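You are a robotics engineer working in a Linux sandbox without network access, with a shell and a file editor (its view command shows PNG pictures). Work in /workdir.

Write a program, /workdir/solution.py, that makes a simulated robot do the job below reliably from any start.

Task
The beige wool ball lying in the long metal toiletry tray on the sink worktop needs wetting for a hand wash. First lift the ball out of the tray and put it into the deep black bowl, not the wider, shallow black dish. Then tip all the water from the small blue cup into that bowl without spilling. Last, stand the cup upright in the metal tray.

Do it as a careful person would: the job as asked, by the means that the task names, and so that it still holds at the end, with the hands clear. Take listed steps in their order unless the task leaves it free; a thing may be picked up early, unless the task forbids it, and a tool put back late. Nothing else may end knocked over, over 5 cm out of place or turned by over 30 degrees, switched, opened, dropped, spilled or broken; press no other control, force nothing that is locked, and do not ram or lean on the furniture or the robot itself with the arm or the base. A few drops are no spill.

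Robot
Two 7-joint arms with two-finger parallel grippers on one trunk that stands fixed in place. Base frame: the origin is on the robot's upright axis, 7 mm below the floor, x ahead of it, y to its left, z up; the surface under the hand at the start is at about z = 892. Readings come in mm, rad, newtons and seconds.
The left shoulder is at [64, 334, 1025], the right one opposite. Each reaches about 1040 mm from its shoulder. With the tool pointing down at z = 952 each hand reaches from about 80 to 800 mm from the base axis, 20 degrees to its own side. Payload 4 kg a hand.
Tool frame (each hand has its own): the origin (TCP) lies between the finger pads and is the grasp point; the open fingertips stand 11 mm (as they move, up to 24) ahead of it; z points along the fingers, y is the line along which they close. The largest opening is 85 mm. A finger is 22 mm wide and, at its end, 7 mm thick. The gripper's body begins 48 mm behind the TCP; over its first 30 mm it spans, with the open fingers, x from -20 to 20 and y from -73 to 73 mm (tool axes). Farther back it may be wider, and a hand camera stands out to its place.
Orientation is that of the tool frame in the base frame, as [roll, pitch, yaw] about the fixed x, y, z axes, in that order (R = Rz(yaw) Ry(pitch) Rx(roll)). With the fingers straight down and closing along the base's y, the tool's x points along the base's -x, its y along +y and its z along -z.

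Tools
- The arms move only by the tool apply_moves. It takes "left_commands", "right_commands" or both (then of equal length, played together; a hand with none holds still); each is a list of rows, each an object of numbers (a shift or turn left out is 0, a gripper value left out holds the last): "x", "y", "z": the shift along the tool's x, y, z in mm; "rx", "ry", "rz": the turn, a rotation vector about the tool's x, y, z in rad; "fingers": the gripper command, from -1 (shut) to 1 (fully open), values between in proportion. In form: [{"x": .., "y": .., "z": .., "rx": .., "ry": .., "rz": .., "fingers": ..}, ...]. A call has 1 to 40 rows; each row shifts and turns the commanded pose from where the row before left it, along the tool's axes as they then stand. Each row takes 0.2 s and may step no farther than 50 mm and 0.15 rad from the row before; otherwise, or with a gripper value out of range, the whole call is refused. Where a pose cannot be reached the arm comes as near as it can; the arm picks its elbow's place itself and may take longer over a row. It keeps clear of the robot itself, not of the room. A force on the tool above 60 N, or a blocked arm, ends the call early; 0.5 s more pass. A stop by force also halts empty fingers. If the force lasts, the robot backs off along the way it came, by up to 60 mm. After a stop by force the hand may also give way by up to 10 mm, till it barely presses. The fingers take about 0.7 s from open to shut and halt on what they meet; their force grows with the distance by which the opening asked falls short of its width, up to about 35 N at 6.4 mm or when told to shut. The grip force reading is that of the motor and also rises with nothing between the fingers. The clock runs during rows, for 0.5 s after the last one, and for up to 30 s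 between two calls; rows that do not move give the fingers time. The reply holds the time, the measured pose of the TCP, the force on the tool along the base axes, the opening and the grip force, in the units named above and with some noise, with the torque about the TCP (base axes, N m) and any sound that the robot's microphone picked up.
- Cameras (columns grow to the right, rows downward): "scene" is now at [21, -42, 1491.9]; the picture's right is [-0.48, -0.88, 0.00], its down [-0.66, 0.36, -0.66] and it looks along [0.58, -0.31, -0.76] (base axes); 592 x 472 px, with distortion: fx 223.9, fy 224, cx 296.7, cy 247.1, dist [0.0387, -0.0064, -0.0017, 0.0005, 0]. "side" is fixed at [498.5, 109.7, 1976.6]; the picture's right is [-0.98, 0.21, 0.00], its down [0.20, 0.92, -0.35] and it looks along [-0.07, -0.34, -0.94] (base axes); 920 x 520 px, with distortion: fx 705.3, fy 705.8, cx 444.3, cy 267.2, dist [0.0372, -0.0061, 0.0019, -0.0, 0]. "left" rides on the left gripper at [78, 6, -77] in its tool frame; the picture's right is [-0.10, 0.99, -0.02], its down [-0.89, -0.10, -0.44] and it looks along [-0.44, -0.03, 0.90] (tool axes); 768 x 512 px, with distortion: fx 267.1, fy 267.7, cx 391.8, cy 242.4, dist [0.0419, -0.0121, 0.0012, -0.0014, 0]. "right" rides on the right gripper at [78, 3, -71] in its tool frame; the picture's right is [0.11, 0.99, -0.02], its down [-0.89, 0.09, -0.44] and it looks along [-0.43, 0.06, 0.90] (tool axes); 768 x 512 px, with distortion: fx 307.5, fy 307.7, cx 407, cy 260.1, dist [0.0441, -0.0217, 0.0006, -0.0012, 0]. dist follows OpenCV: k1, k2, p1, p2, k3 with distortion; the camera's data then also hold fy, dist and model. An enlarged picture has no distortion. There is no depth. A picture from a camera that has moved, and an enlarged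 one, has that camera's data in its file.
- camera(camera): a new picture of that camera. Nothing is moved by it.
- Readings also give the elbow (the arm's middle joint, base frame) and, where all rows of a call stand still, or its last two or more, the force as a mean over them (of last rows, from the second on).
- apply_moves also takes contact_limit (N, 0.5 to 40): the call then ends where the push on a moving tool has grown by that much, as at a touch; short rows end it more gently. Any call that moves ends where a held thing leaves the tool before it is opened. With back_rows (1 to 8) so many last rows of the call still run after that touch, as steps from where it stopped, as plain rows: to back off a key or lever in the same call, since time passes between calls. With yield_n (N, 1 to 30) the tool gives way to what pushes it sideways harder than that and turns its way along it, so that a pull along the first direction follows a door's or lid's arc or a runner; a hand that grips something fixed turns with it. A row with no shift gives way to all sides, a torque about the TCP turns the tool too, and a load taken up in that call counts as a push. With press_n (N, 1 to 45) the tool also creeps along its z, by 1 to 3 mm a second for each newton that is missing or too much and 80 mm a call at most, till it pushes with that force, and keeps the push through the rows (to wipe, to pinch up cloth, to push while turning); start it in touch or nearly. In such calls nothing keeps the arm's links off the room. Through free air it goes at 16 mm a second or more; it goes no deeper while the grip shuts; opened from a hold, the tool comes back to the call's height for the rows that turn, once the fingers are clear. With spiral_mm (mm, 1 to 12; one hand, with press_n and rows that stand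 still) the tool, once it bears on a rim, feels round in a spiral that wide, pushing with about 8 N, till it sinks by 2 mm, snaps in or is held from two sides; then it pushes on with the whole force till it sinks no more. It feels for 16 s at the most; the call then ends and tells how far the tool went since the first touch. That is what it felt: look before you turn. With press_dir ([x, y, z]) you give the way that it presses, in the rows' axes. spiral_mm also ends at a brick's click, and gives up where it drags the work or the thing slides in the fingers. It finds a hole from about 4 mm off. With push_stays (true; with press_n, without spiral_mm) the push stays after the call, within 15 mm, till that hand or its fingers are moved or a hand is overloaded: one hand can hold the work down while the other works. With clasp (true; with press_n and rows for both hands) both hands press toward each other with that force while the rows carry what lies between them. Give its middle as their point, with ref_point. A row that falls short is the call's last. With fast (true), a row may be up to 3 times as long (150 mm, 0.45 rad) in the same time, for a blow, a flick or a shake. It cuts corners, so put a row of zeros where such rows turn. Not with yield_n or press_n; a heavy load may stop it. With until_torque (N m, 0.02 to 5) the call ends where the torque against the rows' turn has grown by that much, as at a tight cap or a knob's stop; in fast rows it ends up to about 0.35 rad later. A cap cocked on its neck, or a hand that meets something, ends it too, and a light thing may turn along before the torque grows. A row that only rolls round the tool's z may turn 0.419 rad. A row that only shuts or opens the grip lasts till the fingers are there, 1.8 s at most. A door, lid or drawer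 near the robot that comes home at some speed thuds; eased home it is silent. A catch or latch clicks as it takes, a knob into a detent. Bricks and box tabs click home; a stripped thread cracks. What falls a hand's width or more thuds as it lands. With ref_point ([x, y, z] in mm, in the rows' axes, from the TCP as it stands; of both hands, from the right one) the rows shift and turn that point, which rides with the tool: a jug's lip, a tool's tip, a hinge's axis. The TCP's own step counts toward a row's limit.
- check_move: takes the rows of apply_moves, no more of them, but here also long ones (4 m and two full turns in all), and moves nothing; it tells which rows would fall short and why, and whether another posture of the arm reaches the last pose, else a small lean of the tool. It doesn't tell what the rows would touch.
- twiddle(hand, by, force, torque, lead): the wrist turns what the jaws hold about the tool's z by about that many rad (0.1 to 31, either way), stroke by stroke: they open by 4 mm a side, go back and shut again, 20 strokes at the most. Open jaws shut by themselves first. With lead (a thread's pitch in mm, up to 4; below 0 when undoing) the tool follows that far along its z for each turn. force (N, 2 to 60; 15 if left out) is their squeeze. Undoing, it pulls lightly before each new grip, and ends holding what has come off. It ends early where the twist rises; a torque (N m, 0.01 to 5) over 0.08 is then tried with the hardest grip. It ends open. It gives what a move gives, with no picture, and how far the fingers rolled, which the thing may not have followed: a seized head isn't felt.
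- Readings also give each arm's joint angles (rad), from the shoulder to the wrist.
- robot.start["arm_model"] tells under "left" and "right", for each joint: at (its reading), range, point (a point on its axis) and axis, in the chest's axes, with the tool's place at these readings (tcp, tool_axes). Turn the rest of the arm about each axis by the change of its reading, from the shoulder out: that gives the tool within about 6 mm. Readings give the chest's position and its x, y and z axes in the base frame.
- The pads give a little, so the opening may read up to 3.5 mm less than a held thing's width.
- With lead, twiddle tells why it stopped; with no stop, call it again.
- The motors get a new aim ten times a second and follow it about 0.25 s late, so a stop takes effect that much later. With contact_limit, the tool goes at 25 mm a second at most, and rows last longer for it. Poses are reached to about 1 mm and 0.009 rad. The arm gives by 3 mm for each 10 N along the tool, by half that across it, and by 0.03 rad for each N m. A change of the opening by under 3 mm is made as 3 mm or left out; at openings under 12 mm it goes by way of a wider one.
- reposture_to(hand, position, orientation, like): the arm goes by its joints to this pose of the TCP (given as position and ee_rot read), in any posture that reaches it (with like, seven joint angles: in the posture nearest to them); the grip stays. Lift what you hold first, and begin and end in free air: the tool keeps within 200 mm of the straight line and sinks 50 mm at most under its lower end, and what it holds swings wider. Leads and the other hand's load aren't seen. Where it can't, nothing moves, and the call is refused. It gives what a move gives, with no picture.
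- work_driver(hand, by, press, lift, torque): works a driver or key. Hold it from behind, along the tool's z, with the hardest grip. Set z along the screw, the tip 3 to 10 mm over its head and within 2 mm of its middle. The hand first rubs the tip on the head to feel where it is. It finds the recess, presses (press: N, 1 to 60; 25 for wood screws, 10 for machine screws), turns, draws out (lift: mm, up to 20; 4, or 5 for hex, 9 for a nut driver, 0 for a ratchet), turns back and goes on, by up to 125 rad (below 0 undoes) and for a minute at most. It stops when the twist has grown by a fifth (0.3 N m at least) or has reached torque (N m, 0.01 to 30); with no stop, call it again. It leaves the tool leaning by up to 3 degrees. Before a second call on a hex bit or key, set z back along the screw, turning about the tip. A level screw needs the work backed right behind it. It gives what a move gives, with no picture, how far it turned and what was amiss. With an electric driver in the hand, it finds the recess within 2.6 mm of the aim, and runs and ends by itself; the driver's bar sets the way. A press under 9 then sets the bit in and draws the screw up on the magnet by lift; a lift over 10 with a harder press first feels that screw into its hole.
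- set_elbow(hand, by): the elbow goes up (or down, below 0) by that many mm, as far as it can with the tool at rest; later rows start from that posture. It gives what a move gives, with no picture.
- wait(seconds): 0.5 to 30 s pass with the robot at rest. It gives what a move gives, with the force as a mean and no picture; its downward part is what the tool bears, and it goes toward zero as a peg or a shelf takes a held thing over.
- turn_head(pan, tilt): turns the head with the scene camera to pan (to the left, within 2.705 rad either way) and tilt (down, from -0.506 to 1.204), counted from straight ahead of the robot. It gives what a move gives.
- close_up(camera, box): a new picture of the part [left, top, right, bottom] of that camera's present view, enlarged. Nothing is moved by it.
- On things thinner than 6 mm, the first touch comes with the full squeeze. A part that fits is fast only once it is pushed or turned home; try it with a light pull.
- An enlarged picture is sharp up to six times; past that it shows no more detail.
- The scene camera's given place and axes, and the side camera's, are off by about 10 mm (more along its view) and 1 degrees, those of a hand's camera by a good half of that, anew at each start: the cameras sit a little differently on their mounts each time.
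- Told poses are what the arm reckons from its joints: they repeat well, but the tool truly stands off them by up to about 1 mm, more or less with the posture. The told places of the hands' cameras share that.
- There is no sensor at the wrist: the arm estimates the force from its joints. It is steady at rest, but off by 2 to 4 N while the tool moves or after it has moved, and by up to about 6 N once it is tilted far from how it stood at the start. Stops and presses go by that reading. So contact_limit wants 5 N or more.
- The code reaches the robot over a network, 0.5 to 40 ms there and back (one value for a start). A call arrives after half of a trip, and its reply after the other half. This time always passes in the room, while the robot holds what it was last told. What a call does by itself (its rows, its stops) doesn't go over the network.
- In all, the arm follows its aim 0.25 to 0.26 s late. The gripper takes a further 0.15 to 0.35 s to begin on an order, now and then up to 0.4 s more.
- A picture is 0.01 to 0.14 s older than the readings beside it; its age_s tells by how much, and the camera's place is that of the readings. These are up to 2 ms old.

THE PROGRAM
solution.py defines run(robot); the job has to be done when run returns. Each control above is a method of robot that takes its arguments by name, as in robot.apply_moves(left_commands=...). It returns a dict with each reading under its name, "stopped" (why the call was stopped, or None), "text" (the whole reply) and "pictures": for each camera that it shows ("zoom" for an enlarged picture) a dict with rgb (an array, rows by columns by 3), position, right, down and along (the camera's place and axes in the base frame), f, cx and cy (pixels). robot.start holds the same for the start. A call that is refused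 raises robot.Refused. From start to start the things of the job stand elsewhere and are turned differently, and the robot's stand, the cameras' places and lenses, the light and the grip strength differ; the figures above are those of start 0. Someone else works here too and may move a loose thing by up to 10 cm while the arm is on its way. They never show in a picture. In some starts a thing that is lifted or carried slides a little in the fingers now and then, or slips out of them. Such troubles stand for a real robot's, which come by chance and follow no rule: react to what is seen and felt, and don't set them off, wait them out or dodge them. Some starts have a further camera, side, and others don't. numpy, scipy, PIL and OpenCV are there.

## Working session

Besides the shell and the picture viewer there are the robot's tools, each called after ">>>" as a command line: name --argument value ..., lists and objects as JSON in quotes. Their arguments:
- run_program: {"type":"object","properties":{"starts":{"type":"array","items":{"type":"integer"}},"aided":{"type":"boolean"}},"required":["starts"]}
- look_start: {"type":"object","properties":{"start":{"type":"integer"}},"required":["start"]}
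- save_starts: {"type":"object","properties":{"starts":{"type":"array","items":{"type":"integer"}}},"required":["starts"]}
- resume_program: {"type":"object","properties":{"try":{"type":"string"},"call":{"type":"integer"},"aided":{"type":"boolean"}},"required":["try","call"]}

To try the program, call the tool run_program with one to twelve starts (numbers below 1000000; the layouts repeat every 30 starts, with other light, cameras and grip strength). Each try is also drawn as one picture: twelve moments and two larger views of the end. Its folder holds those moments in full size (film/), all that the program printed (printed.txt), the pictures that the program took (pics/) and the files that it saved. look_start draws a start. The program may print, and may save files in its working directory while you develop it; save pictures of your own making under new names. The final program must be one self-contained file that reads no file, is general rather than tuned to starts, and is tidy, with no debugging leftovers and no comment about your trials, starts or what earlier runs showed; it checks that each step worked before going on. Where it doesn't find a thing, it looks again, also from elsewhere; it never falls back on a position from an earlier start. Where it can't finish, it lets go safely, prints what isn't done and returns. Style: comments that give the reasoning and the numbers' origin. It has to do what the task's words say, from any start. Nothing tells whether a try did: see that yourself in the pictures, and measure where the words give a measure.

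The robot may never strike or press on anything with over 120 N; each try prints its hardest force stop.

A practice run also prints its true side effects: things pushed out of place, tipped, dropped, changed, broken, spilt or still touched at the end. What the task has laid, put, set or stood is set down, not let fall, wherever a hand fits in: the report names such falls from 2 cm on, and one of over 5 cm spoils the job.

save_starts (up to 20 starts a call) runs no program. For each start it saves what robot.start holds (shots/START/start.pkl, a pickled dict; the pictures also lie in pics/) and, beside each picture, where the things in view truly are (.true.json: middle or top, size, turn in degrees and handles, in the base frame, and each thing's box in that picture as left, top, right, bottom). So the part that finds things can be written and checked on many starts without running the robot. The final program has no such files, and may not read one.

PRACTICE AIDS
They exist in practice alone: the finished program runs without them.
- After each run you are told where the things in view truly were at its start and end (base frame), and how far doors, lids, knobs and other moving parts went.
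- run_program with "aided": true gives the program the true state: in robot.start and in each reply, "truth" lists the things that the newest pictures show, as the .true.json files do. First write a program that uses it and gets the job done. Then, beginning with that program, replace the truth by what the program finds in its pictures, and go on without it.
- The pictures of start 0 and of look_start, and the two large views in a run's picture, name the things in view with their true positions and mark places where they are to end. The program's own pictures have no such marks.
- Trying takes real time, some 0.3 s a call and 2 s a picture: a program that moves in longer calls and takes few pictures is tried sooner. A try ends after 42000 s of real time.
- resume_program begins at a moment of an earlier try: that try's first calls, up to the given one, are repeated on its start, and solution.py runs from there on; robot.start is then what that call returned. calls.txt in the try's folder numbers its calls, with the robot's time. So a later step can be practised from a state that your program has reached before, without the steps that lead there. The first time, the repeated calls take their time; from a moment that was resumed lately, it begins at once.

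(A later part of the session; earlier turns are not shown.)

```bash
cd /workdir/dev; cat src/d_scene.py; cat src/z_dev.py; cat fake2.py; cat common.py; cat t.py; cat ed.py
```

```text
def fingertips():
    """The outlines of the open pads in the tool frame, where the camera sees past them.

    From the gripper's data: 22 mm wide, 11 ahead of the TCP; the upper corner is chamfered.
    """
    corners = np.array([(-11, 0, -20), (-11, 0, 11), (8.3, 0, 11), (8.3, 6, 11)]) + (0, OPEN / 2, 0)
    line = np.vstack([np.linspace(a, b, count, endpoint=False)
                      for a, b, count in zip(corners, corners[1:], (24, 16, 12))])
    return np.array([line * (1, -1, 1), line[::-1]])


def cord_on_left(view):
    """Whether the cord passes left of a hand that points down, its camera toward the robot.

    It then crosses the picture's upper right quarter as a line that is 1.4 darker than its
    ground; the sink's rim there is 0.8 darker at most.
    """
    column, row = view.middle.astype(int)
    lines = cv2.morphologyEx(view.whole, cv2.MORPH_BLACKHAT, np.ones((1, 45)))
    return np.median(lines[:row, column:].max(1)) > 1.1


class Scene:
    """What the right hand's camera has shown of the worktop and the things on it."""

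    def __init__(self):
        self.mount = np.zeros(6)  # the camera's shift and turn on its bracket; all views share it
        self.fingers = self.top = self.cup = self.bowl = self.ball = self.tray = self.cord = None
        self.earlier = []  # things as seen before they were moved: they still tell of the worktop

    def take_in(self, views):
        """Finds everything in views past the open hand from several sides."""
        self.find_fingers(views)
        # Only the cup is blue, so it is sought in all of the right arm's reach and at all heights
        # of a worktop. It tells the others' level and, roughly, their sizes.
        places = np.arange(150, 1050, STEP), np.arange(-550, 100, STEP)
        cups = grid(*places, np.arange(810, 1050, 15), 35)
        self.cup = Cup.find(views, cups, (STEP, STEP, 20, 3)).checked()
        self.top, size = self.cup.numbers[2:]
        bowls = grid(*places, self.top, size * np.array([2.5, 2.66, 2.8]))
        self.bowl = Bowl.find(views, bowls, (STEP, STEP, 3, 6)).checked()
        balls = grid(*places, self.top + FLOOR, size)
        self.ball = Ball.find(views, balls, (STEP, STEP, 5, 2)).checked()
        self.adjust()
        # The ball lies in the tray's free half, and the last view is the one that faces it.
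        (x, y, _), length = self.ball.foot, 8.17 * self.cup.size
        trays = grid(around(x, 50), around(y - length / 4, 60), self.top, length, range(65, 116, 5))
        self.tray = Tray.find(views[-1:], trays, STANDING).checked()
        self.cord = self.find_cord(views)

    def find_fingers(self, views):
        """The fingers show how far the camera is off its told place: by up to some 20 mm."""
        view = views[0]
        dark = -np.max([view.whole for view in views], 0)  # only they are dark in every view
        tips = view.tool.p + fingertips() @ view.tool.R.T
        self.mount[:] = 0
        shifts = grid(np.arange(-12, 13, 1.5), np.arange(-12, 13, 1.5), np.arange(-27, 28, 3))
        pixels = view.project(tips - (shifts @ view.told.R.T)[:, None, None])
        contrast = np.minimum(np.nan_to_num(fall(dark, pixels, 3)), 0.8).mean(2)
        best = contrast.sum(1).argmax()
        dev("fingers", contrast[best], shifts[best])  #DEV
        if contrast[best].min() < 0.35:  # half of what a finger has against the worktop
            raise Trouble("the fingers don't stand out in the pictures")
        self.mount[:3] = shifts[best]
        self.fingers = lambda: [(dark, pixels, 0.5) for pixels in view.project(tips)]

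    def find_cord(self, views):
        """Points of the hair dryer's cord, which rises from the worktop's front right corner.

        It is the sagging line that is thin and dark in all views, sought coarsely and then ever
        more finely round the best ones. Its numbers are its x and y at 200 mm above the worktop,
        their change over the next 200 mm, and its bend.
        """
        def points(lines, heights):
            powers = (heights[:, None] / 200 - 1) ** np.arange(3)
            places = powers @ lines.reshape(-1, 3, 2) @ np.eye(2, 3)
            return places + (self.top + heights[:, None]) * UP

        thin = [np.minimum(cv2.morphologyEx(view.whole, cv2.MORPH_BLACKHAT, np.ones((13, 13))), 0.5)
                * np.isfinite(view.maps["dark"]) for view in views]
        lines = grid(range(300, 640, 12), range(-520, -200, 12), range(140, 200, 12),
                     range(-80, 10, 12), -18, 0)
        for blur, step in ((7, 4), (3, 2), (3, 2), (1, 1), (1, 0)):  # in pixels and in mm
            along = points(lines, np.linspace(30, 400, 24))
            scores = sum(np.nansum(read(maximum_filter(image, blur), view.project(along)), 1)
                         for image, view in zip(thin, views))
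            best = lines[np.argsort(-scores)[:50]]
            lines = (best[:, None] + step * grid(*[(-1, 0, 1)] * 5, 0)).reshape(-1, 6)
        dev("cord", best[0], scores.max())  #DEV
        return points(best, np.linspace(0, 500, 6))[0]

    def adjust(self):
        """Fits the camera's mount, the worktop's height and the round things to all views."""
        things = self.earlier + [self.cup, self.bowl, self.ball]

        def outlines(numbers):
            self.mount[:], self.top = numbers[:6], numbers[6]
            traces = self.fingers()
            for thing, (x, y, size) in zip(things, numbers[7:].reshape(-1, 3)):
                thing.numbers = np.array([x, y, self.top + thing.RAISED, size])
                traces += [thing.trace(thing.numbers, view) for view in thing.views]
            return traces

        start = np.hstack([self.mount, self.top] + [thing.numbers[[0, 1, 3]] for thing in things])
        slack = [4, 4, 4, 0.008, 0.008, 0.008, 10] + [5, 5, 2] * len(things)
        outlines(fit(outlines, start, slack, (5, 3, 2, 2)))

    def displace(self, thing, foot):
        """Notes that a thing is no longer where its views show it."""
        if thing.views and thing is not self.tray:
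            self.earlier.append(type(thing)(thing.numbers, thing.views))
        thing.numbers, thing.views = np.r_[foot, thing.numbers[3:]], []

    def seek(self, thing, views, reach=MOVED):
        """The best fit of a standing thing: at its last place, unless another is far better."""
        (x, y, _, *shape), z = thing.numbers, self.top + thing.RAISED
        stayed = thing.fitted(views, np.array([x, y, z, *shape]), STANDING)
        moved = thing.find(views, grid(around(x, reach), around(y, reach), z, *shape), STANDING)
        dev(f"  track {thing.NAME} stayed {stayed.score:.2f}", (stayed.numbers - thing.numbers).round(1), f"moved {moved.score:.2f}", (moved.numbers - thing.numbers).round(1), "false %.2f" % max([0] + list(thing.last[0][norm(thing.last[1][:, :2] - stayed.numbers[:2]) > 15])))  #DEV
        return moved.checked() if moved.score > stayed.score + BONUS else stayed

    def track(self, thing, views, reach=MOVED):
        """Finds a standing thing anew, and fits it to all views that show it where it now is."""
        found = self.seek(thing, views, reach).checked(BONUS)
        if norm(found.foot - thing.foot) > 6:  # more than two sightings of it differ
            self.displace(thing, found.foot)
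        thing.views += views
        thing.numbers = thing.fitted(thing.views, found.numbers, STANDING).numbers


import pickle, sys, time, traceback
np.set_printoptions(precision=2,suppress=True,linewidth=200)
LOG=[];INFO={};PICS=[];TRUTH={}
NAMES=dict(ball='wool dryer ball',bowl='black bowl',cup='detergent cup',tray='silver tray')
def dev(*a): LOG.append(' '.join(map(str,a)))
_look,_run,_insist,_track,_letgo=Job.look,run,Job.insist,Scene.track,Job.let_go
class Spy:
    def __init__(s,r): s.r=r
    def __getattr__(s,n):
        f=getattr(s.r,n)
        if n not in('apply_moves','set_elbow') or getattr(s.r,'__class__').__name__=='Fake': return f
        def g(**k):
            r=f(**k);dev('      @',n[:3],len(k.get('right_commands',[])),r['time'],np.array(r['right_joint angles']),np.array(r['right_elbow']).round());return r
        return g
    def camera(s,**k):
        s.last=s.r.camera(**k);TRUTH.update({t['name']:t for t in s.last.get('truth',[])});return s.last
def look(self,past_hand=True):
    v=_look(self,past_hand);arm=self.arm;p=dict(self.robot.last['pictures']['right']);p['rgb']=cv2.imencode('.png',p['rgb'])[1]
    names=[f.name for f in traceback.extract_stack()];tag='.'.join(names[len(names)-names[::-1].index('insist'):-1])
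    PICS.append((tag,p,dict(TRUTH),tuple(arm.pose),float(arm.reading('width')),v.mount.copy(),self.load and self.load.size,{n:getattr(self.scene,n) and getattr(self.scene,n).numbers.copy() for n in NAMES}))
    dev(len(PICS)-1,tag,arm.reply['time'],'w',arm.reading('width'),arm.reading('finger_force'),'F',arm.reading('contact_force'),'p',arm.pose.p.round())
    return v
def err(t):
    T=TRUTH.get(NAMES[t.NAME])
    return T and (t.centre-T['centre']).round(1)
def track(self,thing,*a,**k):
    _track(self,thing,*a,**k);LOG[-1]+=f' err {err(thing)}'
def insist(self,step):
    t=time.process_time();ok=_insist(self,step);S=self.scene
    dev('==',step.__name__,ok,'t',self.arm.reply['time'],'cpu %.1f'%(time.process_time()-t),'top',S.top)
    if step.__name__=="survey" and ok and PICS: dev('  ',*[f'{n} {t.numbers.round(1)} {t.score:.2f} {err(t)}' for n in NAMES for t in [getattr(S,n)]])
    return ok
def let_go(self): dev('TROUBLE',sys.exc_info()[1]);_letgo(self)
Job.look,Job.insist,Scene.track,Job.let_go=look,insist,track,let_go
def run(robot):
    try: _run(Spy(robot))
    finally:
        if PICS: pickle.dump(PICS,open('pics.pkl','wb'));open('log.txt','w').write('\n'.join(LOG)+'\n')
from fake import *
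src=''.join(open(f'src/{n}.py').read() for n in ('a_motion','b_sight','c_things','d_scene','e_job','z_dev'))
g=make(src);globals().update({k:v for k,v in g.items() if k not in('load','__name__')})
A=g['Arm']
class Arm2(A):
    def __init__(s,r,h,reply=None): A.__init__(s,r,h,reply or r.start)
    grips=property(lambda s:bool(s.robot.held))
g['Arm']=Arm2
def true(T,n):
    t=T[n];c=t['centre'];s=t['size'];z=t['foot_top_z'][0]
    if n==BALL: return np.array([c[0],c[1],T[BOWL]['foot_top_z'][0]+3.5,s[0]/2])
    if n==TRAY: return np.array([c[0],c[1],z,s[1],(t['yaw']+90)%180])
    return np.array([c[0],c[1],z,np.mean(s[:2])/2])
def take_in(s,v):
    for c in (Cup,Bowl,Ball,Tray): setattr(s,c.NAME,c(true(R.T,NAMES[c.NAME]),[]))
    s.top=s.bowl.foot[2];s.cord=cordcurve(R.T)+(0,CE,0)
def track(s,t,v,reach=0): t.numbers=true(R.T,NAMES[t.NAME])
def check_hold(s):
    if s.load is s.scene.cup: s.looks_of_cup.append(len(s.looks_of_cup));s.load.numbers[:3]=0
Scene.seek=lambda s,t,v,reach=0:t;Scene.take_in=take_in;Scene.track=track;Scene.adjust=lambda s:0;Job.look=lambda *a,**k:None;Job.check_hold=check_hold
Thing.fitted=classmethod(lambda c,v,n,*a,**k:c(n,[]));Thing.checked=lambda s,b=0:s
_f=A.follow
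def follow(s,path,pace=40,touch=None):
    if touch==6: _f(s,[shifted(path[0],up=15)],pace);return True
    return _f(s,path,pace,touch)
A.follow=follow

_c=A.choose
def choose(s,options,obs,opening=85):
    p=_c(s,options,obs,opening)
    if len(obs)>1 and len(p) in (5,6,29):
        s.rate([p],obs+[(lambda q:off_line(q,cordcurve(R.T)),1),(lambda q:np.where((np.arange(q.shape[1])>20)&(q[...,0]>150),q[...,2]-R.T[BOWL]['foot_top_z'][0],1e3),1)],opening);r=s.debug[0][:,0]
        OUT.append(f"h{heading_of(p[2].R[:,2]):4.0f} n{LOG[-1].split()[3]:>6} b{r[0]:3.0f} t{r[1]:3.0f} c{r[-2]:3.0f} z{r[-1]:3.0f} p{s.debug[1][0]:.2f}"+(str(INFO[tuple(p[4].p)]) if len(p)>20 else ''))
    return p
A.choose=choose
CE=float(os.environ.get('CE',0))
if __name__=='__main__':
    for i in map(int,sys.argv[1:]):
        R=Fake(g,i);LOG.clear();OUT=[];g['print']=lambda *a:a[0].startswith('The job') or OUT.append(a[0]);run(R);print('%3d'%i,' | '.join(OUT))
import pickle, json, glob, os, numpy as np, cv2
def load(i):
    s=pickle.load(open(f'/workdir/shots/{i}/start.pkl','rb'))
    T={}
    for f in glob.glob(f'/workdir/shots/{i}/pics/*.true.json'):
        for t in json.load(open(f))['things']:
            T[t['name']]=t
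    return s,T
def pics(run):
    out=[]
    for tag,p,T,pose,w in pickle.load(open(f'/workdir/runs/{run}/pics.pkl','rb')):
        if p['rgb'].ndim<3: p['rgb']=cv2.imdecode(p['rgb'],1)
        out.append((tag,p,T,pose,w))
    return out
RUNS=[f'014_start{i}' for i in (5,6,8,9,10,11,12,13,15,16,18,19)]
def proj(p,P):
    R=np.array([p['right'],p['down'],p['along']]);K=np.array([[p['f'],0,p['cx']],[0,p.get('fy',p['f']),p['cy']],[0,0,1]])
    return cv2.projectPoints((np.reshape(P,(-1,3))-p['position'])@R.T,np.zeros(3),np.zeros(3),K,np.array(p.get('dist',[0]*5),float))[0][:,0]
def show(rgb,g=0.7): return np.ascontiguousarray(((rgb[...,::-1]/255.)**g*255).astype(np.uint8))
def crop(im,c,w): return cv2.getRectSubPix(im,(int(w),int(w*2/3)),tuple(map(float,c)))
BALL,BOWL,CUP,TRAY='wool dryer ball','black bowl','detergent cup','silver tray'
SHOTS=sorted(int(d) for d in os.listdir('/workdir/shots'))
def cordline(T):
    c=np.array(T['hair dryer cord']['corners']);top=T[BOWL]['foot_top_z'][0]
    return c[np.argmin(np.abs(c[:,2]-top+45))],c[np.argmax(c[:,2])]
RUNS+=[f'020_start{i}' for i in (38,68,98,128,36,66,96,126,156)]

def cordcurve(T):
    a,b=cordline(T);z=T[BOWL]['foot_top_z'][0]+np.arange(0,501,100)[:,None]
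    return a+(z-a[2])*(b-a)/(b-a)[2]+np.array([[-30,-5,11,17,14,2]]).T*(1,0,0)
from common import *
from mont import mont
import time,sys
def dev(*a): pass
exec(''.join(open(f'/workdir/dev/src/{n}.py').read() for n in ('a_motion','b_sight','c_things','d_scene')))
np.set_printoptions(precision=2,suppress=True,linewidth=220)
def true(T,n):
    t=T[n];c=t['centre'];s=t['size'];z=t['foot_top_z'][0]
    if n==BALL: return np.array([c[0],c[1],c[2]-s[0]/2,s[0]/2])
    if n==TRAY: return np.array([c[0],c[1],z,s[1],(t['yaw']+90)%180])
    r=np.mean(s[:2])/2
    return np.array([c[0],c[1],c[2]-s[2]/2,r])
def blind(w,held=None):
    h=hand_spheres(w);h=h[(h[:,2]>-90)]+[0,0,0,5]
    return list(h)+([held] if held is not None else [])
def draw(p,pxs,w=None,k=2):
    o=cv2.resize(show(p['rgb']),None,fx=k,fy=k,interpolation=cv2.INTER_CUBIC)
    for px,col in zip(pxs,[(0,0,255),(0,255,0),(255,255,0),(255,0,255),(0,255,255),(255,0,0)]*3):
        for q in px.reshape(-1,2):
            if np.isfinite(q).all(): cv2.circle(o,tuple(np.int32(q*k+k/2).tolist()),1 if w else 2,col,-1)
    return crop(o,np.nanmean(pxs[0].reshape(-1,2),0)*k,w*k) if w else o

SURV=sorted((d for d in os.listdir('/workdir/runs') if d.startswith('022')),key=lambda d:int(d[9:]))
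def rep(c,o,t):
    s,f=c.last;far=norm(f[:,:2]-t[:2])>25
    return f"{c.__name__} {(o.numbers-t).round(1) if o else None} {max(list(s[~far])+[0]):.2f}/{max(list(s[far])+[0]):.2f}"
def sub(f,a,b):
    f=f if '.' in f else f'src/{f}.py'
    s=open(f).read();assert s.count(a)==1,(f,a,s.count(a));open(f,'w').write(s.replace(a,b))
def block(f,a,z,b):
    f=f if '.' in f else f'src/{f}.py'
    s=open(f).read();i=s.index(a);j=s.index(z,i);open(f,'w').write(s[:i]+b+s[j:])
```

```bash
cd /workdir/dev; head -c 29000 src/e_job.py
```

```text
# ---------------------------------------------------------------- the ways
# A way is a list of poses with a cost of its own. It begins at a stop from which the camera sees
# the thing that it leads to. Arm.choose takes the one that best keeps off the obstacles.

def head_distance(points):
    return norm(points - (0, -20, 1500)) - 70  # round the scene camera


def obstacles(scene, *things):
    """What the arm must keep off, these small things included, and the room wanted round each."""
    tray = scene.tray

    def toiletries(points):
        """The tray's right half, and the hair dryer's stand up to 190 mm in front of it."""
        return norm(np.maximum(0, (points - tray.foot) @ tray.axes - (-10, 190)))

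    def wall(points):
        return (points - tray.foot) @ tray.axes[:, 1] + tray.WIDTH * tray.size / 2 + 15

    def trunk(points):
        return off_line(points, [(-60, 0, 700), (-60, 0, 1450)]) - 40

    def cord(points):
        """It may hang right over the bowl. It gives to a brush, but must not get round a part."""
        return off_line(points, scene.cord) + 18  # a little less than the radius of such a part

    return ([(scene.bowl.distance, 8), (toiletries, 25), (wall, 15), (cord, 48), (trunk, 60),
             (head_distance, 40)]
            + [(lambda points, it=thing: norm(points - it.centre) - it.size, 25)
               for thing in things])


def route(start, stop):
    """To a stop: up first, then across on the side of the sink, where nothing stands."""
    middle, (_, y, z) = between(start, stop, 0.5), np.maximum(start.p, stop.p)
    return [Pose(at_height(start.p, z), start.R), Pose(np.array([middle.p[0], y, z]), middle.R)]


def ways_to_ball(scene):
    """From the front, since the wall and the hair dryer leave no room straight above the tray."""
    for heading, tilt in itertools.product(range(-90, 21, 10), range(30, 66, 5)):
        grasp = Pose(scene.ball.centre + 2 * UP, aim(heading, tilt))
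        yield ((tilt - 40) / 30) ** 2, [shifted(grasp, 70, 70), shifted(grasp, 50, 15), grasp]


def ways_into_bowl(scene):
    """Steeply, to fit in, and to the edge of the flat floor, which leaves room for the cup."""
    bowl, radius = scene.bowl, scene.ball.size
    for heading, tilt, side, roll in itertools.product(
            range(-120, -14, 15), (22, 30, 36), (-60, -30, 0, 30), (0, 20, 40)):
        # A roll takes the camera toward the wall, where the cord hangs higher.
        ahead, rolled = level(heading), turn(-np.radians(roll) * UP)
        R = aim(heading, tilt) @ rolled
        # The fingers advance as they shut, so the ball's middle lies 7 mm ahead of the TCP.
        spot = bowl.foot + 0.33 * bowl.size * level(heading + side)
        down = Pose(spot + (FLOOR + radius + 2) * UP - 7 * R[:, 2], R)
        # The hand comes in flatter than it ends, so that it ducks under the cord.
        stop = Pose(bowl.mouth + (radius + 30) * UP - bowl.size * ahead, aim(heading, 35))
        entry = Pose(bowl.mouth + 20 * (UP - level(heading - roll)), aim(heading, 42) @ rolled)
        # The cup is tipped toward the wall, so the ball is least in its way at the front right.
        cost = ((heading + side + 135) / 70) ** 2 + roll / 100
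        yield cost, [stop, entry, shifted(down, 20, 5), down]


def ways_to_cup(scene):
    """Across the cup and deep down its wall, with the fingertips 6 mm above the worktop."""
    for heading in range(-110, 1, 10):
        grasp = Pose(scene.cup.foot + 21 * UP - 4 * level(heading), aim(heading, CUP_TILT))
        yield 0, [shifted(grasp, 40, 110), shifted(grasp, 25, 30), grasp]


def ways_to_pour(scene, hold):
    """Over the rim, down into the bowl and round; `hold` is the cup's foot in the tool frame."""
    bowl = scene.bowl
    for heading in range(-105, -14, 15):
        # From 60 mm before the rim the camera sees the bowl past the cup, which is 30 mm above it.
        ahead = level(heading)
        stop = Pose(bowl.mouth + 55 * UP - (bowl.size + 60) * ahead, aim(heading, CUP_TILT))
        for cost, poses in tippings(scene, hold, heading):
            over = at_height(poses[0].p, max(stop.p[2], poses[0].p[2] + 5)) - 25 * ahead
            yield cost, [stop, Pose(over, stop.R)] + poses


def tippings(scene, hold, heading):
    """For the better spots in the bowl: a cost, and poses that tip the cup there by 120 degrees.

    The cup turns about its own middle, while the hand keeps its heading, so that the wrist does
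    most of the work by rolling. At each angle the cup is as low as bowl and ball allow, since
    water splashes the more the farther it falls.
    """
    cup, bowl, ball = scene.cup, scene.bowl, scene.ball
    upright, toward = aim(heading, CUP_TILT), level(heading + 25)
    turns = turn(np.cross(UP, toward) * np.radians(np.arange(0, 121, 5))[:, None]) @ upright
    turns = turn(UP * np.radians(heading - heading_of(turns[:, :, 2].T))[:, None]) @ turns
    # Hand and cup as spheres with 6 mm to spare, in tool axes from the cup's middle.
    middle = hold + cup.height / 2 * UP @ upright
    lip = (cup.size * toward + cup.height / 2 * UP) @ upright
    hand = hand_spheres(2 * cup.size)
    rings = [(cup.size - 1) * circle(18) + side * (cup.height / 2 - 2) * UP for side in (-1, 1)]
    body = np.vstack([hand[:, :3] - middle, np.vstack(rings) @ upright])
    radii = np.r_[hand[:, 3], [2] * 36] + 6

    spots = np.vstack([at_height(bowl.foot, 0) + share * bowl.size * circle(12)
                       for share in (0.1, 0.2, 0.3, 0.4)])
    spheres = spots[:, None, None] + body @ turns.swapaxes(1, 2)  # by spot, angle and sphere
    out = norm((spheres - bowl.foot)[..., :2])
    inside_and_out = bowl.size * np.vstack([bowl.PROFILE, (1.6, 0.1)]).T
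    ground = scene.top + np.interp(np.clip(bowl.size, out - radii, out + radii), *inside_and_out)
    overlap = (radii + ball.size) ** 2 - norm((spheres - ball.centre)[..., :2]) ** 2
    on_ball = np.where(overlap > 0, ball.centre[2] + np.sqrt(np.abs(overlap)), 0)
    heights = (np.maximum(ground + radii, on_ball) - spheres[..., 2]).max(-1)
    middles = spots[:, None] + heights[..., None] * UP

    # The water runs out between 15 and 60 degrees. It should leave the lip low down, well inside
    # the rim and beside the ball, from which it would bounce.
    lips = middles + turns @ lip
    drop = lips[:, 4:12, 2].mean(1) - bowl.mouth[2]
    inside = (bowl.size - norm((lips[:, 3:] - bowl.foot)[..., :2])).min(1)
    beside = (norm((lips[:, 3:13] - ball.centre)[..., :2]) - ball.size).min(1)
    costs = drop / 10 + (np.maximum(0, 35 - inside) ** 2 + np.maximum(0, 15 - beside) ** 2) / 100
    for spot in np.argsort(costs)[:12]:
        INFO[tuple(middles[spot, 0] - turns[0] @ middle)] = np.round([drop[spot], inside[spot], beside[spot]])  #DEV
        yield costs[spot], [Pose(p - R @ middle, R) for p, R in zip(middles[spot], turns)]


def ways_into_tray(scene, hold):
    """To the middle of the free half, where the fingers fit between its end and the toiletries."""
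    tray = scene.tray
    spot = tray.foot + tray.size / 4 * tray.axes[:, 0] + FLOOR * UP
    for heading in range(-40, 21, 5):
        R = aim(heading, CUP_TILT)
        down = Pose(spot - R @ hold, R)
        # From 240 mm before the spot the camera sees the tray past the cup.
        stop = Pose(at_height(spot, scene.bowl.mouth[2] + 60) - 240 * level(heading), R)
        yield 0, [stop, shifted(down, 80, 70), shifted(down, up=35), down]


# ---------------------------------------------------------------- the job

# Places for the hand from which its camera overlooks the worktop, 200 mm or more above it and on
# the sink's side of the cord: x, y, z, heading and tilt.
LOOKOUTS = [Pose(np.array(place, float), aim(heading, tilt)) for *place, heading, tilt in (
    (330, -140, 1230, -30, 38),  # down at the worktop
    (340, -130, 1220, -50, 12), (410, -130, 1210, -63, 33),  # at its front, past the fingers
    (440, -150, 1220, -46, 72), (555, -35, 1190, -54, 72),  # across at the cord
    (525, 15, 1190, -45, 47),  # with the bright sink behind both fingers
    (600, -80, 1200, -10, 48))]  # toward the wall


class Job:
    """The steps, all done by the right hand. Each checks its result and can be begun again."""

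    def __init__(self, robot):
        self.robot, self.arm, self.scene = robot, Arm(robot, "right", robot.start), Scene()
        self.troubles = Trouble, robot.Refused
        self.attempt = 0  # at the present step
        # The thing in the hand, the pose at which it was taken, and its foot in the tool frame.
        self.load = self.home = self.hold = None
        self.looks_of_cup = []  # its bareness at each look while it was held
        self.splashed = False  # whether it fell before it was seen empty

    def insist(self, step):
        """Tries a step till it has worked, six times at most; tells whether it did."""
        for self.attempt in range(6):
            try:
                step()
                return True
            except self.troubles as trouble:
                print(f"Trouble: {trouble}")
                if step == self.pour and self.load and not self.arm.grips:
                    self.splashed = True
                self.let_go()
        return False

    # ------------------------------------------------------------ the steps

    def get_ready(self):
        """The left hand makes room. The right one starts by the cord: it draws back, then aside."""
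        def shift(arm, place, roll, pace):
            ways = [(abs(angle) / 2, [Pose(np.array(place, float), arm.pose.R @ turn(angle * UP))])
                    for angle in np.linspace(-roll, roll, 5)]  # rolls keep the wrist off its end
            arm.follow(arm.choose(ways, [(head_distance, 40)]), pace)

        x, y, z = self.arm.pose.p
        shift(Arm(self.robot, "left", self.arm.reply), (330, 400, 1220), 1.2, 40)
        if x > 420:
            # So far ahead the cord passes beside the hand, and a knuckle would hook it. Rising
            # sheds it from a finger; a step away by the knuckle's width frees the wrist.
            away = -35 if cord_on_left(self.look()) else 35
            shift(self.arm, (x, y, 1210), 0.5, 20)
            y += away
            shift(self.arm, (x, y, 1210), 0.5, 20)
        shift(self.arm, (min(x, 320), y, max(z, 1210)), 0.5, 20)
        shift(self.arm, (350, -130, 1220), 1.2, 40)
        self.arm.reposture(LOOKOUTS[0])

    def survey(self):
        self.scene.take_in(self.look_round())

    def move_ball(self):
        arm, scene, ball, bowl = self.arm, self.scene, self.scene.ball, self.scene.bowl
        self.find_again(ball, bowl)
        if bowl.holds(ball):
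            return
        # Squeezed to half its width (some 20 N) the wool is firm; in a light grip it can bounce.
        self.pick_up(ball, lambda: ways_to_ball(scene), squeeze=ball.size)
        arm.follow([shifted(self.home, 70, 70)], 25)
        stop, entry, above, down = self.approach(bowl, lambda: ways_into_bowl(scene))
        arm.follow([stop, entry], 20)
        self.mind_bowl()
        arm.follow([above], 20)
        arm.follow([down], 10, touch=7)
        if arm.pose.p[2] > down.p[2] + 15:
            raise Trouble("the ball didn't get down to the bowl's floor")
        self.release([above, entry, stop])
        view = self.look()
        scene.track(bowl, [view])
        scene.track(ball, [view])
        if not bowl.holds(ball):
            raise Trouble("the ball isn't in the bowl")

    def pour(self):
        arm, scene, cup, bowl = self.arm, self.scene, self.scene.cup, self.scene.bowl
        self.find_again(cup, bowl)
        self.pick_up(cup, lambda: ways_to_cup(scene), CUP_SQUEEZE)
        self.need_firm_hold()
        stop, over, *poses = self.approach(bowl, lambda: ways_to_pour(scene, self.hold), GENTLE, 0)
        dev("   drop inside beside", INFO[tuple(poses[0].p)])  #DEV
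        self.need_firm_hold()
        arm.follow([stop, over], GENTLE)
        self.mind_bowl()
        arm.follow(poses[:1], GENTLE)
        try:
            arm.follow(poses[1:], 45)  # in one brisk turn, so that nothing dribbles down the cup
            arm.rows([{}] * 3)  # for the last drops
        finally:  # the hand fits out of the bowl only the way it came, also after a stop
            reached = np.argmin([span(arm.pose, pose) for pose in poses])
            arm.follow([shifted(pose, up=15) for pose in poses[reached::-1]] + [over, stop], 48)
        self.check_hold()
        if self.looks_of_cup[-1] < min(self.looks_of_cup) + 0.35:
            raise Trouble("there is still water in the cup")

    def stand_cup(self):
        arm, scene, cup, tray = self.arm, self.scene, self.scene.cup, self.scene.tray
        if not self.load:
            self.find_again(cup, tray)
            if tray.holds(cup):
                return
            self.pick_up(cup, lambda: ways_to_cup(scene), CUP_SQUEEZE)
        arm.raise_elbow()
        _, near, above, down = self.approach(tray, lambda: ways_into_tray(scene, self.hold))
        arm.follow([near, above])
        if not arm.follow([shifted(down, up=-15)], 5, touch=6):
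            raise Trouble("the cup didn't meet the tray's floor")
        self.check_hold()
        if cup.foot[2] > scene.top + FLOOR + 10:  # on the rim it would be 14 mm above the floor
            raise Trouble("the cup stopped above the tray's floor")
        rest = LOOKOUTS[-1]
        self.release([shifted(arm.pose, 25, 30), near, *route(near, rest), rest], 40)
        scene.track(cup, [self.look()])  # its outline fits only if it stands upright
        if not tray.holds(cup):
            raise Trouble("the cup doesn't stand inside the tray")

    # ------------------------------------------------------------ looking

    def look(self, past_hand=True):
        picture = self.robot.camera(camera="right")["pictures"]["right"]
        blind = []
        if past_hand:
            blind = [sphere + (0, 0, 0, 5) for sphere in hand_spheres(self.arm.reading("width"))
                     if sphere[2] > -90]  # the rest is behind the camera
            blind += [(0, 0, 3, self.load.size + 8)] if self.load else []
        return View(picture, self.arm.pose, self.scene.mount, blind)

    def look_round(self):
        """Views from all lookouts; the next attempts take them from a little elsewhere."""
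        views, shift = [], self.attempt % 3 * np.array([0, -12, 8])
        self.arm.raise_elbow()
        for place, R in LOOKOUTS:
            self.arm.follow([Pose(place + shift, R)])
            views.append(self.look())
        return views

    def find_again(self, thing, goal):
        """After a trouble: looks for the thing from here, or next for both from the lookouts."""
        if self.attempt == 1:
            self.scene.track(thing, [self.look()])
        elif self.attempt > 1:
            views = self.look_round()
            self.scene.track(goal, views)
            self.scene.track(thing, views, reach=500)

    def approach(self, thing, ways, pace=40, loose=LOOSE):
        """Goes to the best way's stop and looks for the thing, anew if it has been moved.

        Gives the way on from there, fitted to what it saw, with room to open by `loose` mm.
        """
        arm, scene = self.arm, self.scene
        opening = 2 * self.load.size + loose if self.load else OPEN
        shunned = obstacles(scene, *([scene.cup] if thing is scene.ball else []))
        for _ in range(3):
            paths = [(cost, route(arm.pose, way[0]) + way) for cost, way in ways()]
            arm.follow(arm.choose(paths, shunned, opening)[:3], pace)
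            if self.load:
                self.check_hold()
            scene.track(thing, [self.look()])
            onward = [(cost, way) for cost, way in ways() if span(arm.pose, way[0]) < 20]
            if onward:
                return arm.choose(onward, shunned, opening)
        raise Trouble(f"the {thing.NAME} doesn't stay in its place")

    def mind_bowl(self):
        """A last look before the hand dips in; its load hides much of the rim, but not a move."""
        bowl = self.scene.bowl
        if norm(self.scene.seek(bowl, [self.look()]).foot - bowl.foot) > 15:
            raise Trouble("the bowl has moved")

    # ------------------------------------------------------------ holding

    def pick_up(self, thing, ways, squeeze):
        """Grips the thing `squeeze` mm narrower than it is, and lifts it off its ground."""
        arm, scene = self.arm, self.scene
        arm.raise_elbow()
        arm.fingers(OPEN)
        _, near, grasp = self.approach(thing, ways)
        arm.follow([near])
        before = thing.foot
        scene.track(thing, [self.look()])
        scene.adjust()
        shift = thing.foot - before
        if norm(shift) > 15:
            raise Trouble(f"the {thing.NAME} has moved")
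        if arm.follow([Pose(pose.p + shift, pose.R) for pose in (near, grasp)], 10, touch=10):
            raise Trouble(f"the hand touched something on its way to the {thing.NAME}")
        arm.fingers(2 * thing.size - squeeze)
        scene.displace(thing, thing.foot)
        self.load, self.home = thing, arm.pose
        self.note_hold()
        if thing is scene.cup:  # how large it looks while it still stands is the gauge for a slide
            thing.numbers = Cup.fitted([self.look(past_hand=False)], thing.numbers, (5, 5, 0, 2),
                                       reaches=NEAR_REACHES).checked().numbers
            self.note_hold()
        arm.follow([shifted(self.home, up=25)], 10)
        self.check_hold()

    def note_hold(self):
        self.hold = (self.load.foot - self.arm.pose.p) @ self.arm.pose.R

    def check_hold(self):
        """Feels that the load is there, and sees how the cup sits and what is in it."""
        pose, cup = self.arm.pose, self.scene.cup
        if not self.arm.grips:
            raise Trouble(f"the {self.load.NAME} isn't in the hand")
        if self.load is cup:
            view, expected = self.look(past_hand=False), pose.p + pose.R @ self.hold
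            cup.numbers = Cup.fitted([view], np.r_[expected, cup.size], (5, 5, 10, 0),
                                     reaches=NEAR_REACHES).checked(BONUS).numbers
            dev("  in hand", (cup.foot - expected).round(1), "bare %.2f" % cup.bareness(view))  #DEV
            # Less is within the error. Taken for higher than it is, the cup would scrape the bowl.
            if norm(cup.foot - expected - 2 * UP) > 5:
                self.note_hold()
            self.looks_of_cup.append(cup.bareness(view))
            cup.numbers[:3] = pose.p + pose.R @ self.hold

    def need_firm_hold(self):
        """The pads overlap the cup's wall by 24 mm; a full cup wants two thirds of that."""
        if (self.home.p + self.home.R @ self.hold)[2] < self.scene.top - 8:
            raise Trouble("the cup has slid down in the fingers")

    def release(self, way_out, pace=20):
        """Opens only a little, so that the fingers touch nothing beside the load."""
        if self.load:
            self.scene.displace(self.load, self.arm.pose.p + self.arm.pose.R @ self.hold)
            self.arm.fingers(2 * self.load.size + LOOSE)
            self.load = None
        self.arm.follow(way_out, pace)

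    def let_go(self):
        """After a trouble: sets what is still held down where it was taken, and backs off."""
        arm = self.arm
        if self.scene.cord is None:  # the hand has not come down yet
            return
        clear = self.scene.bowl.mouth[2] + 65  # at this height a load passes over the bowl
        if self.load and arm.grips:
            with suppress(*self.troubles):
                if norm((arm.pose.p - self.home.p)[:2]) > 10:
                    over = Pose(at_height(self.home.p, clear), self.home.R)
                    arm.follow(route(arm.pose, over) + [over, shifted(self.home, up=30)], GENTLE)
            with suppress(*self.troubles):
                arm.follow([Pose(at_height(arm.pose.p, self.home.p[2] - 2), arm.pose.R)], 4, 6)
        with suppress(*self.troubles):
            self.release([shifted(arm.pose, 25, 30),
                          shifted(arm.pose, 40, max(30, clear - 20 - arm.pose.p[2]))])


def run(robot):
    job = Job(robot)
    steps = [(job.get_ready, "bring the hand over the worktop"),
             (job.survey, "find the things"),
             (job.move_ball, "put the ball into the bowl"),
             (job.pour, "tip the water into the bowl"),
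             (job.stand_cup, "stand the cup in the tray")]
    while steps and job.insist(steps[0][0]):
        steps.pop(0)
    print("Not done: " + ", ".join(name for _, name in steps) if steps else "All steps are done.")
    if job.splashed:
        print("The cup fell before it was emptied, so some of the water may have been spilt.")
```

```bash
cd /workdir/dev; cat q.py; cat fake.py; cat mont.py; for i in 28 58 88; do echo == $i; cat ../runs/061_start$i/printed.txt; grep -v '@' ../runs/061_start$i/log.txt | tail -32 | cut -c1-200; done; ls ../runs/061_start28 ../runs/061_start28/film
```

```text
from common import *
ims=[]
for r in ('28','58','88'):
    P=pickle.load(open(f'/workdir/runs/061_start{r}/pics.pkl','rb'))
    row=[]
    for tag in ('pour.pick_up.check_hold','pour.mind_bowl','pour.check_hold','stand_cup'):
        p=[q for q in P if q[0]==tag][-1]
        im=show(cv2.imdecode(p[1]['rgb'],1))[:,80:720].copy();im=cv2.resize(im,(480,384));cv2.putText(im,f'{r} {tag}',(5,20),0,0.6,(0,255,255),1);row.append(im)
    ims.append(np.hstack(row))
cv2.imwrite('z.png',np.vstack(ims))
import sys,copy,time
from common import *
def make(src):
    g={};exec(compile(src,'sol','exec'),g);return g
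class Fake:
    fake=True
    class Refused(Exception):pass
    def __init__(s,g,i,shift=None):
        s.g=g;st,s.T=load(i);s.start=st;st['truth']=copy.deepcopy(list(s.T.values()));st['pictures']={c:None for c in ('right','left','scene','side')}
        for n,d in (shift or {}).items(): s.T[n]['centre']=list(np.add(s.T[n]['centre'],d))
        s.A={h:g['Arm'](s,h) for h in ('left','right')};s.q={h:np.array([st[h+'_joint angles']]) for h in s.A};s.P={h:s.A[h].pose for h in s.A};s.w=85.;s.t=0;s.held=None
    def reply(s):
        r={'stopped':None,'time':round(s.t,1),'text':''}
        for h,a in s.A.items():
            t=a.forward(s.q[h])[0];r[h+'_position']=t.p[0];r[h+'_ee_rot']=s.g['Rotation'].from_matrix(t.R[0]).as_euler('xyz');r[h+'_joint angles']=s.q[h][0];r[h+'_width']=s.w;r[h+'_finger_force']=0;r[h+'_contact_force']=[0,0,0]
            s.P[h]=s.g['Pose'](t.p[0],t.R[0])
        if s.held: s.T[s.held[0]]['centre']=list(s.P['right'].p+s.P['right'].R@s.held[1])
        return r
    def apply_moves(s,left_commands=None,right_commands=None,**k):
        h,rows=('left',left_commands) if left_commands else ('right',right_commands)
        P=s.P[h]
        for r in rows:
            P=s.g['Pose'](P.p+P.R@[r.get(a,0) for a in 'xyz'],P.R@s.g['turn']([r.get('r'+a,0) for a in 'xyz']))
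            s.q[h]=s.A[h].inverse(s.q[h],P,3);s.t+=.2
            if 'fingers' in r:
                s.w=(r['fingers']+1)*42.5;s.held=None
                for n in ('wool dryer ball','detergent cup'):
                    rel=P.R.T@(s.T[n]['centre']-P.p)
                    if np.linalg.norm(rel)<20 and s.w<s.T[n]['size'][1]:
                        s.held=(n,rel)
                        if 'cup' in n:s.w=s.T[n]['size'][1]
        s.t+=.5
        return s.reply()
    def reposture_to(s,hand,position,orientation,like): s.q[hand]=np.array([like]);return s.reply()
    def set_elbow(s,hand,by):
        a=s.A[hand];q=s.q[hand]
        for k in range(8):
            c=a.inverse(q+np.array([[0,0,d,0,0,0,0] for d in (0,-.15,.15)]),s.P[hand],5);i=a.forward(c)[1][:,3,2].argmax();q=c[[i]]
            if i==0:break
        s.q[hand]=q;return s.reply()
    def camera(s,camera): return {'truth':copy.deepcopy(list(s.T.values())),'pictures':{camera:None}}
if __name__=='__main__':
    g=make(open('src/a_motion.py').read()+open('src/aided2.py').read())
    for i in map(int,sys.argv[1:]):
        print('== start',i);t=time.time();g['run'](Fake(g,i));print('cpu %.1f'%(time.time()-t))
import sys,cv2,glob,numpy as np,os
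def mont(ims,cols=3,w=600,out='/workdir/dev/z.png',names=None):
    h=int(w*2/3);o=[]
    for k,im in enumerate(ims):
        f=min(w/im.shape[1],h/im.shape[0]);r=cv2.resize(im,None,fx=f,fy=f,interpolation=cv2.INTER_AREA if f<1 else cv2.INTER_CUBIC)[:h,:w]
        if r.ndim==2: r=np.dstack([r]*3)
        c=np.zeros((h,w,3),np.uint8);c[:r.shape[0],:r.shape[1]]=r
        if names: cv2.putText(c,str(names[k]),(5,18),0,0.55,(0,255,255),1)
        o.append(c)
    while len(o)%cols:o.append(np.zeros_like(o[0]))
    cv2.imwrite(out,np.vstack([np.hstack(o[k:k+cols]) for k in range(0,len(o),cols)]))
if __name__=='__main__':
    fs=sys.argv[3:]
    mont([cv2.imread(f) for f in fs],int(sys.argv[1]),int(sys.argv[2]),names=[f.split('/')[-3][4:]+' '+os.path.basename(f)[:-4] for f in fs])
== 28
Trouble: the arm fell short of its aim
All steps are done.
12 pour.pick_up.approach 80.2 w 85.1 0.1 F [ 0.7 -1.1  0.1] p [ 491.  -46. 1011.]
  track cup stayed 0.96 [-0.1  0.8  0.   0. ] moved 0.96 [-0.1  0.8  0.   0. ] false 0.17 err [-0.6 -0.5 -2.2]
  plan: #0 of 1/1 cost 0.1 head -60 tilt 55 room [ 33. 223. 460. 114. 195. 177.] play 0.33 miss 0.0 travel 0.4
13 pour.pick_up 82.1 w 85.1 0.0 F [ 0.1 -0.4  2.8] p [497. -58. 921.]
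  track cup stayed 0.94 [-0.1 -0.2  0.   0. ] moved 0.94 [-0.1 -0.2  0.   0. ] false 0.13 err [-0.7 -0.6 -2.2]
14 pour.pick_up 87.0 w 66.9 26.5 F [-0.1 -0.9  0.9] p [508. -75. 879.]
15 pour.pick_up.check_hold 88.8 w 66.9 26.5 F [ 0.8 -0.4  1.1] p [508. -75. 904.]
  in hand [-0.3 -0.1 -0.4] bare 0.04
  plan: #72 of 48/84 cost 0.0 head -15 tilt 55 room [ 12.  66. 288. 110. 198. 138.] play 0.43 miss 0.0 travel 6.5
16 pour.approach.check_hold 95.7 w 66.9 26.7 F [ 0.4 -1.2  1.1] p [517. -54. 993.]
  in hand [0.1 0.1 0.4] bare 0.28
17 pour.approach 95.7 w 66.9 26.7 F [ 0.4 -1.2  1.1] p [517. -54. 993.]
  track bowl stayed 0.79 [ 1.  -1.4  0.   0. ] moved 0.79 [ 1.  -1.4  0.   0. ] false 0.24 err [-0.1  1.2  0.1]
  plan: #0 of 12/12 cost -0.2 head -15 tilt 46 room [ 12.  66. 288. 110. 203. 140.] play 0.61 miss 0.0 travel 5.2
   drop inside beside [-13.  34.  30.]
18 pour.mind_bowl 99.2 w 66.9 26.7 F [ 0.3 -0.5  1.2] p [645. -75. 994.]
  track bowl stayed 0.68 [ 0.5 -0.9  0.   0. ] moved 0.68 [ 0.5 -0.9  0.   0. ] false 0.17
19 pour.check_hold 115.7 w 66.3 26.6 F [ 0.4 -1.1  1.4] p [516. -55. 993.]
  in hand [-1.   0.2  0.1] bare 0.95
== pour True t 115.7 cpu 3.2 top 857.6801115835714
  plan: #6 of 4/13 cost 1.5 head -10 tilt 55 room [ 42.  19.  43. 107. 162.  98.] play 0.35 miss 0.0 travel 2.5
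20 stand_cup.approach.check_hold 119.9 w 66.3 26.5 F [-2.2 -1.5  0.7] p [718.  -6. 998.]
  in hand [-1.4  0.1 -0. ] bare 0.99
21 stand_cup.approach 119.9 w 66.3 26.5 F [-2.2 -1.5  0.7] p [718.  -6. 998.]
  track tray stayed 0.77 [-5.  -1.   1.2  0.   1. ] moved 0.77 [-4.8 -1.   1.2  0.   1. ] false 0.52 err [1.5 0.5 0.6]
  plan: #0 of 1/1 cost 1.2 head -10 tilt 55 room [ 41.  19.  43. 111. 227. 197.] play 0.39 miss 0.0 travel 1.6
22 stand_cup.check_hold 126.3 w 66.3 27.0 F [-0.7 -2.5  2.5] p [947. -47. 884.]
  in hand [-1.5 -0.   0.3] bare 1.09
TROUBLE the arm fell short of its aim
23 stand_cup.find_again 135.5 w 76.0 0.1 F [-0.6 -2.2  0.8] p [ 846.  -31. 1220.]
  track cup stayed 0.93 [-0.9 -0.2 -4.1  0. ] moved 0.93 [-1.  -0.2 -4.1  0. ] false 0.23 err [ 1.1 -0.4 -4.6]
== stand_cup True t 135.5 cpu 1.0 top 857.6801115835714
== 58
Trouble: the arm fell short of its aim
All steps are done.
12 pour.pick_up.approach 80.6 w 85.3 0.0 F [-0.9 -0.7 -1.4] p [ 496.  -45. 1010.]
  track cup stayed 0.94 [1.1 0.2 0.  0. ] moved 0.94 [1.1 0.2 0.  0. ] false 0.21 err [-0.6 -1.5 -2.9]
  plan: #0 of 1/1 cost 0.1 head -70 tilt 55 room [ 25. 221. 449. 120. 169. 185.] play 0.27 miss 0.0 travel 0.4
13 pour.pick_up 82.5 w 85.3 0.0 F [-2.8  0.5  0.1] p [501. -56. 920.]
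  track cup stayed 0.93 [-0.3 -0.9  0.   0. ] moved 0.93 [-0.3 -0.9  0.   0. ] false 0.12 err [-0.7 -1.7 -2.9]
14 pour.pick_up 87.7 w 64.7 31.5 F [-1.4 -0.2  1.3] p [509. -75. 879.]
15 pour.pick_up.check_hold 89.5 w 64.7 31.7 F [-1.4 -0.4 -1.9] p [508. -75. 905.]
  in hand [ 0.4  0.2 -0.3] bare 0.01
  plan: #73 of 48/84 cost 1.1 head -15 tilt 55 room [ 11.  87. 301. 116. 140.  87.] play 0.38 miss 0.0 travel 7.1
16 pour.approach.check_hold 97.3 w 64.7 31.5 F [-2.2  0.7 -3.4] p [516. -55. 993.]
  in hand [0.2 0.1 0.2] bare 0.27
17 pour.approach 97.3 w 64.7 31.5 F [-2.2  0.7 -3.4] p [516. -55. 993.]
  track bowl stayed 0.74 [ 1.1 -1.3  0.   0. ] moved 0.74 [ 1.1 -1.3  0.   0. ] false 0.24 err [ 0.1  0.4 -0.3]
  plan: #1 of 12/12 cost 0.7 head -15 tilt 46 room [ 11.  87. 301. 116. 152.  90.] play 0.59 miss 0.0 travel 5.4
   drop inside beside [-3. 39. 20.]
18 pour.mind_bowl 100.6 w 64.7 31.7 F [-1.1  0.  -3.4] p [631. -67. 993.]
  track bowl stayed 0.59 [-0.1 -0.8  0.   0. ] moved 0.59 [-0.1 -0.8  0.   0. ] false 0.16
19 pour.check_hold 117.0 w 64.7 31.8 F [-0.8  1.  -2.3] p [516. -54. 993.]
  in hand [0.1 0.  0.2] bare 1.03
== pour True t 117.0 cpu 3.2 top 857.3699050700245
  plan: #6 of 5/13 cost 1.1 head -10 tilt 55 room [ 41.  20.  42. 109. 176. 110.] play 0.35 miss 0.0 travel 2.4
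20 stand_cup.approach.check_hold 121.4 w 64.7 31.7 F [-1.3  1.1 -4.1] p [718.  -7. 998.]
  in hand [-0.2  0.4 -0.4] bare 1.18
21 stand_cup.approach 121.4 w 64.7 31.7 F [-1.3  1.1 -4.1] p [718.  -7. 998.]
  track tray stayed 0.70 [-6.  -0.5  1.8  0.   0.2] moved 0.70 [-6.2 -0.6  1.8  0.   0.1] false 0.62 err [-0.3  0.   0.3]
  plan: #0 of 1/1 cost 0.9 head -10 tilt 55 room [ 39.  20.  42. 114. 232. 203.] play 0.43 miss 0.0 travel 1.5
22 stand_cup.check_hold 127.4 w 64.4 31.8 F [-1.3  0.9 -2.4] p [943. -47. 882.]
  in hand [-0.2  0.5  0.4] bare 1.24
TROUBLE the arm fell short of its aim
23 stand_cup.find_again 134.3 w 76.3 0.0 F [-0.4  0.4 -2.9] p [ 861.  -35. 1203.]
  track cup stayed 0.97 [ 0.1 -1.  -3.1  0. ] moved 0.97 [-0.  -1.  -3.1  0. ] false 0.00 err [ 0.8 -1.  -5. ]
== stand_cup True t 134.3 cpu 1.0 top 857.3699050700245
== 88
Trouble: the arm fell short of its aim
All steps are done.
12 pour.pick_up.approach 79.7 w 85.1 0.2 F [-0.7 -0.3 -1.5] p [ 491.  -46. 1010.]
  track cup stayed 0.98 [0.1 0.7 0.  0. ] moved 0.98 [0.1 0.7 0.  0. ] false 0.18 err [-0.4  0.6 -3.3]
  plan: #0 of 1/1 cost 0.1 head -60 tilt 55 room [ 33. 226. 460. 115. 191. 174.] play 0.35 miss 0.0 travel 0.4
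13 pour.pick_up 81.6 w 85.1 0.0 F [-0.7 -0.9  0.6] p [497. -56. 920.]
  track cup stayed 0.98 [-0.3 -0.6  0.   0. ] moved 0.98 [-0.3 -0.6  0.   0. ] false 0.11 err [-0.5  0.6 -3.3]
14 pour.pick_up 86.5 w 66.5 40.2 F [-1.4 -0.2  2.1] p [508. -73. 878.]
15 pour.pick_up.check_hold 88.3 w 66.5 40.0 F [-3.2  0.2 -2.9] p [508. -74. 902.]
  in hand [0.3 0.6 0.1] bare 0.13
  plan: #73 of 48/84 cost 1.0 head -15 tilt 55 room [ 11.  86. 303. 115. 194. 134.] play 0.43 miss 0.0 travel 6.4
16 pour.approach.check_hold 95.2 w 66.5 39.5 F [-1.7  0.6  1. ] p [515. -53. 992.]
  in hand [-0.   0.1  0.3] bare 0.41
17 pour.approach 95.2 w 66.5 39.5 F [-1.7  0.6  1. ] p [515. -53. 992.]
  track bowl stayed 0.71 [-0.6 -1.2  0.   0. ] moved 0.71 [-0.6 -1.2  0.   0. ] false 0.25 err [ 0.1  2.  -1.1]
  plan: #1 of 12/12 cost 0.7 head -15 tilt 46 room [ 11.  86. 303. 115. 200. 136.] play 0.61 miss 0.0 travel 5.1
   drop inside beside [-3. 39. 19.]
18 pour.mind_bowl 98.5 w 66.5 40.3 F [-2.7  1.4  2.9] p [631. -65. 992.]
  track bowl stayed 0.69 [-0.  -0.8  0.   0. ] moved 0.69 [-0.  -0.8  0.   0. ] false 0.19
19 pour.check_hold 114.7 w 65.5 39.4 F [1.2 1.9 2.2] p [516. -54. 992.]
  in hand [-1.8  0.9  0.2] bare 1.09
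== pour True t 114.7 cpu 3.0 top 856.4960760140057
  plan: #6 of 4/13 cost 1.2 head -10 tilt 55 room [ 41.  20.  43. 110. 137.  78.] play 0.35 miss 0.0 travel 2.5
20 stand_cup.approach.check_hold 118.3 w 65.5 39.8 F [-3.6  2.   1.5] p [718.  -6. 998.]
  in hand [-2.4  0.5 -0.1] bare 1.12
21 stand_cup.approach 118.3 w 65.5 39.8 F [-3.6  2.   1.5] p [718.  -6. 998.]
  track tray stayed 0.80 [-7.  -1.3  1.   0.   0.2] moved 0.80 [-6.7 -1.3  1.   0.   0.3] false 0.50 err [-0.5  0.9 -0.6]
  plan: #0 of 1/1 cost 0.9 head -10 tilt 55 room [ 37.  20.  43. 117. 212. 181.] play 0.44 miss 0.0 travel 1.5
22 stand_cup.check_hold 124.4 w 65.5 39.6 F [-2.   1.2  3.7] p [942. -46. 881.]
  in hand [-2.5  0.8  0.9] bare 1.29
TROUBLE the arm fell short of its aim
23 stand_cup.find_again 131.4 w 75.9 0.0 F [-0.2 -0.6  2.2] p [ 861.  -36. 1203.]
  track cup stayed 0.96 [-1.3  1.3 -3.4  0. ] moved 0.96 [-1.3  1.3 -3.4  0. ] false 0.26 err [ 1.5  1.  -5.8]
== stand_cup True t 131.4 cpu 1.0 top 856.4960760140057
../runs/061_start28:
calls.txt
film
film.png
log.txt
pics
pics.pkl
printed.txt
solution.py

../runs/061_start28/film:
00_0s.png
01_19s.png
02_25s.png
03_46s.png
04_58s.png
05_72s.png
06_77s.png
07_89s.png
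08_101s.png
09_116s.png
10_123s.png
11_136s.png
```

```bash
cd /workdir/dev; sed -i "s/'pour.check_hold','stand_cup')/'pour.check_hold','stand_cup.find_again')/" q.py; python3 q.py; grep -i -A3 -B3 spil ../runs/061_start28/*.txt | head -20
```

```text
(no output)
```

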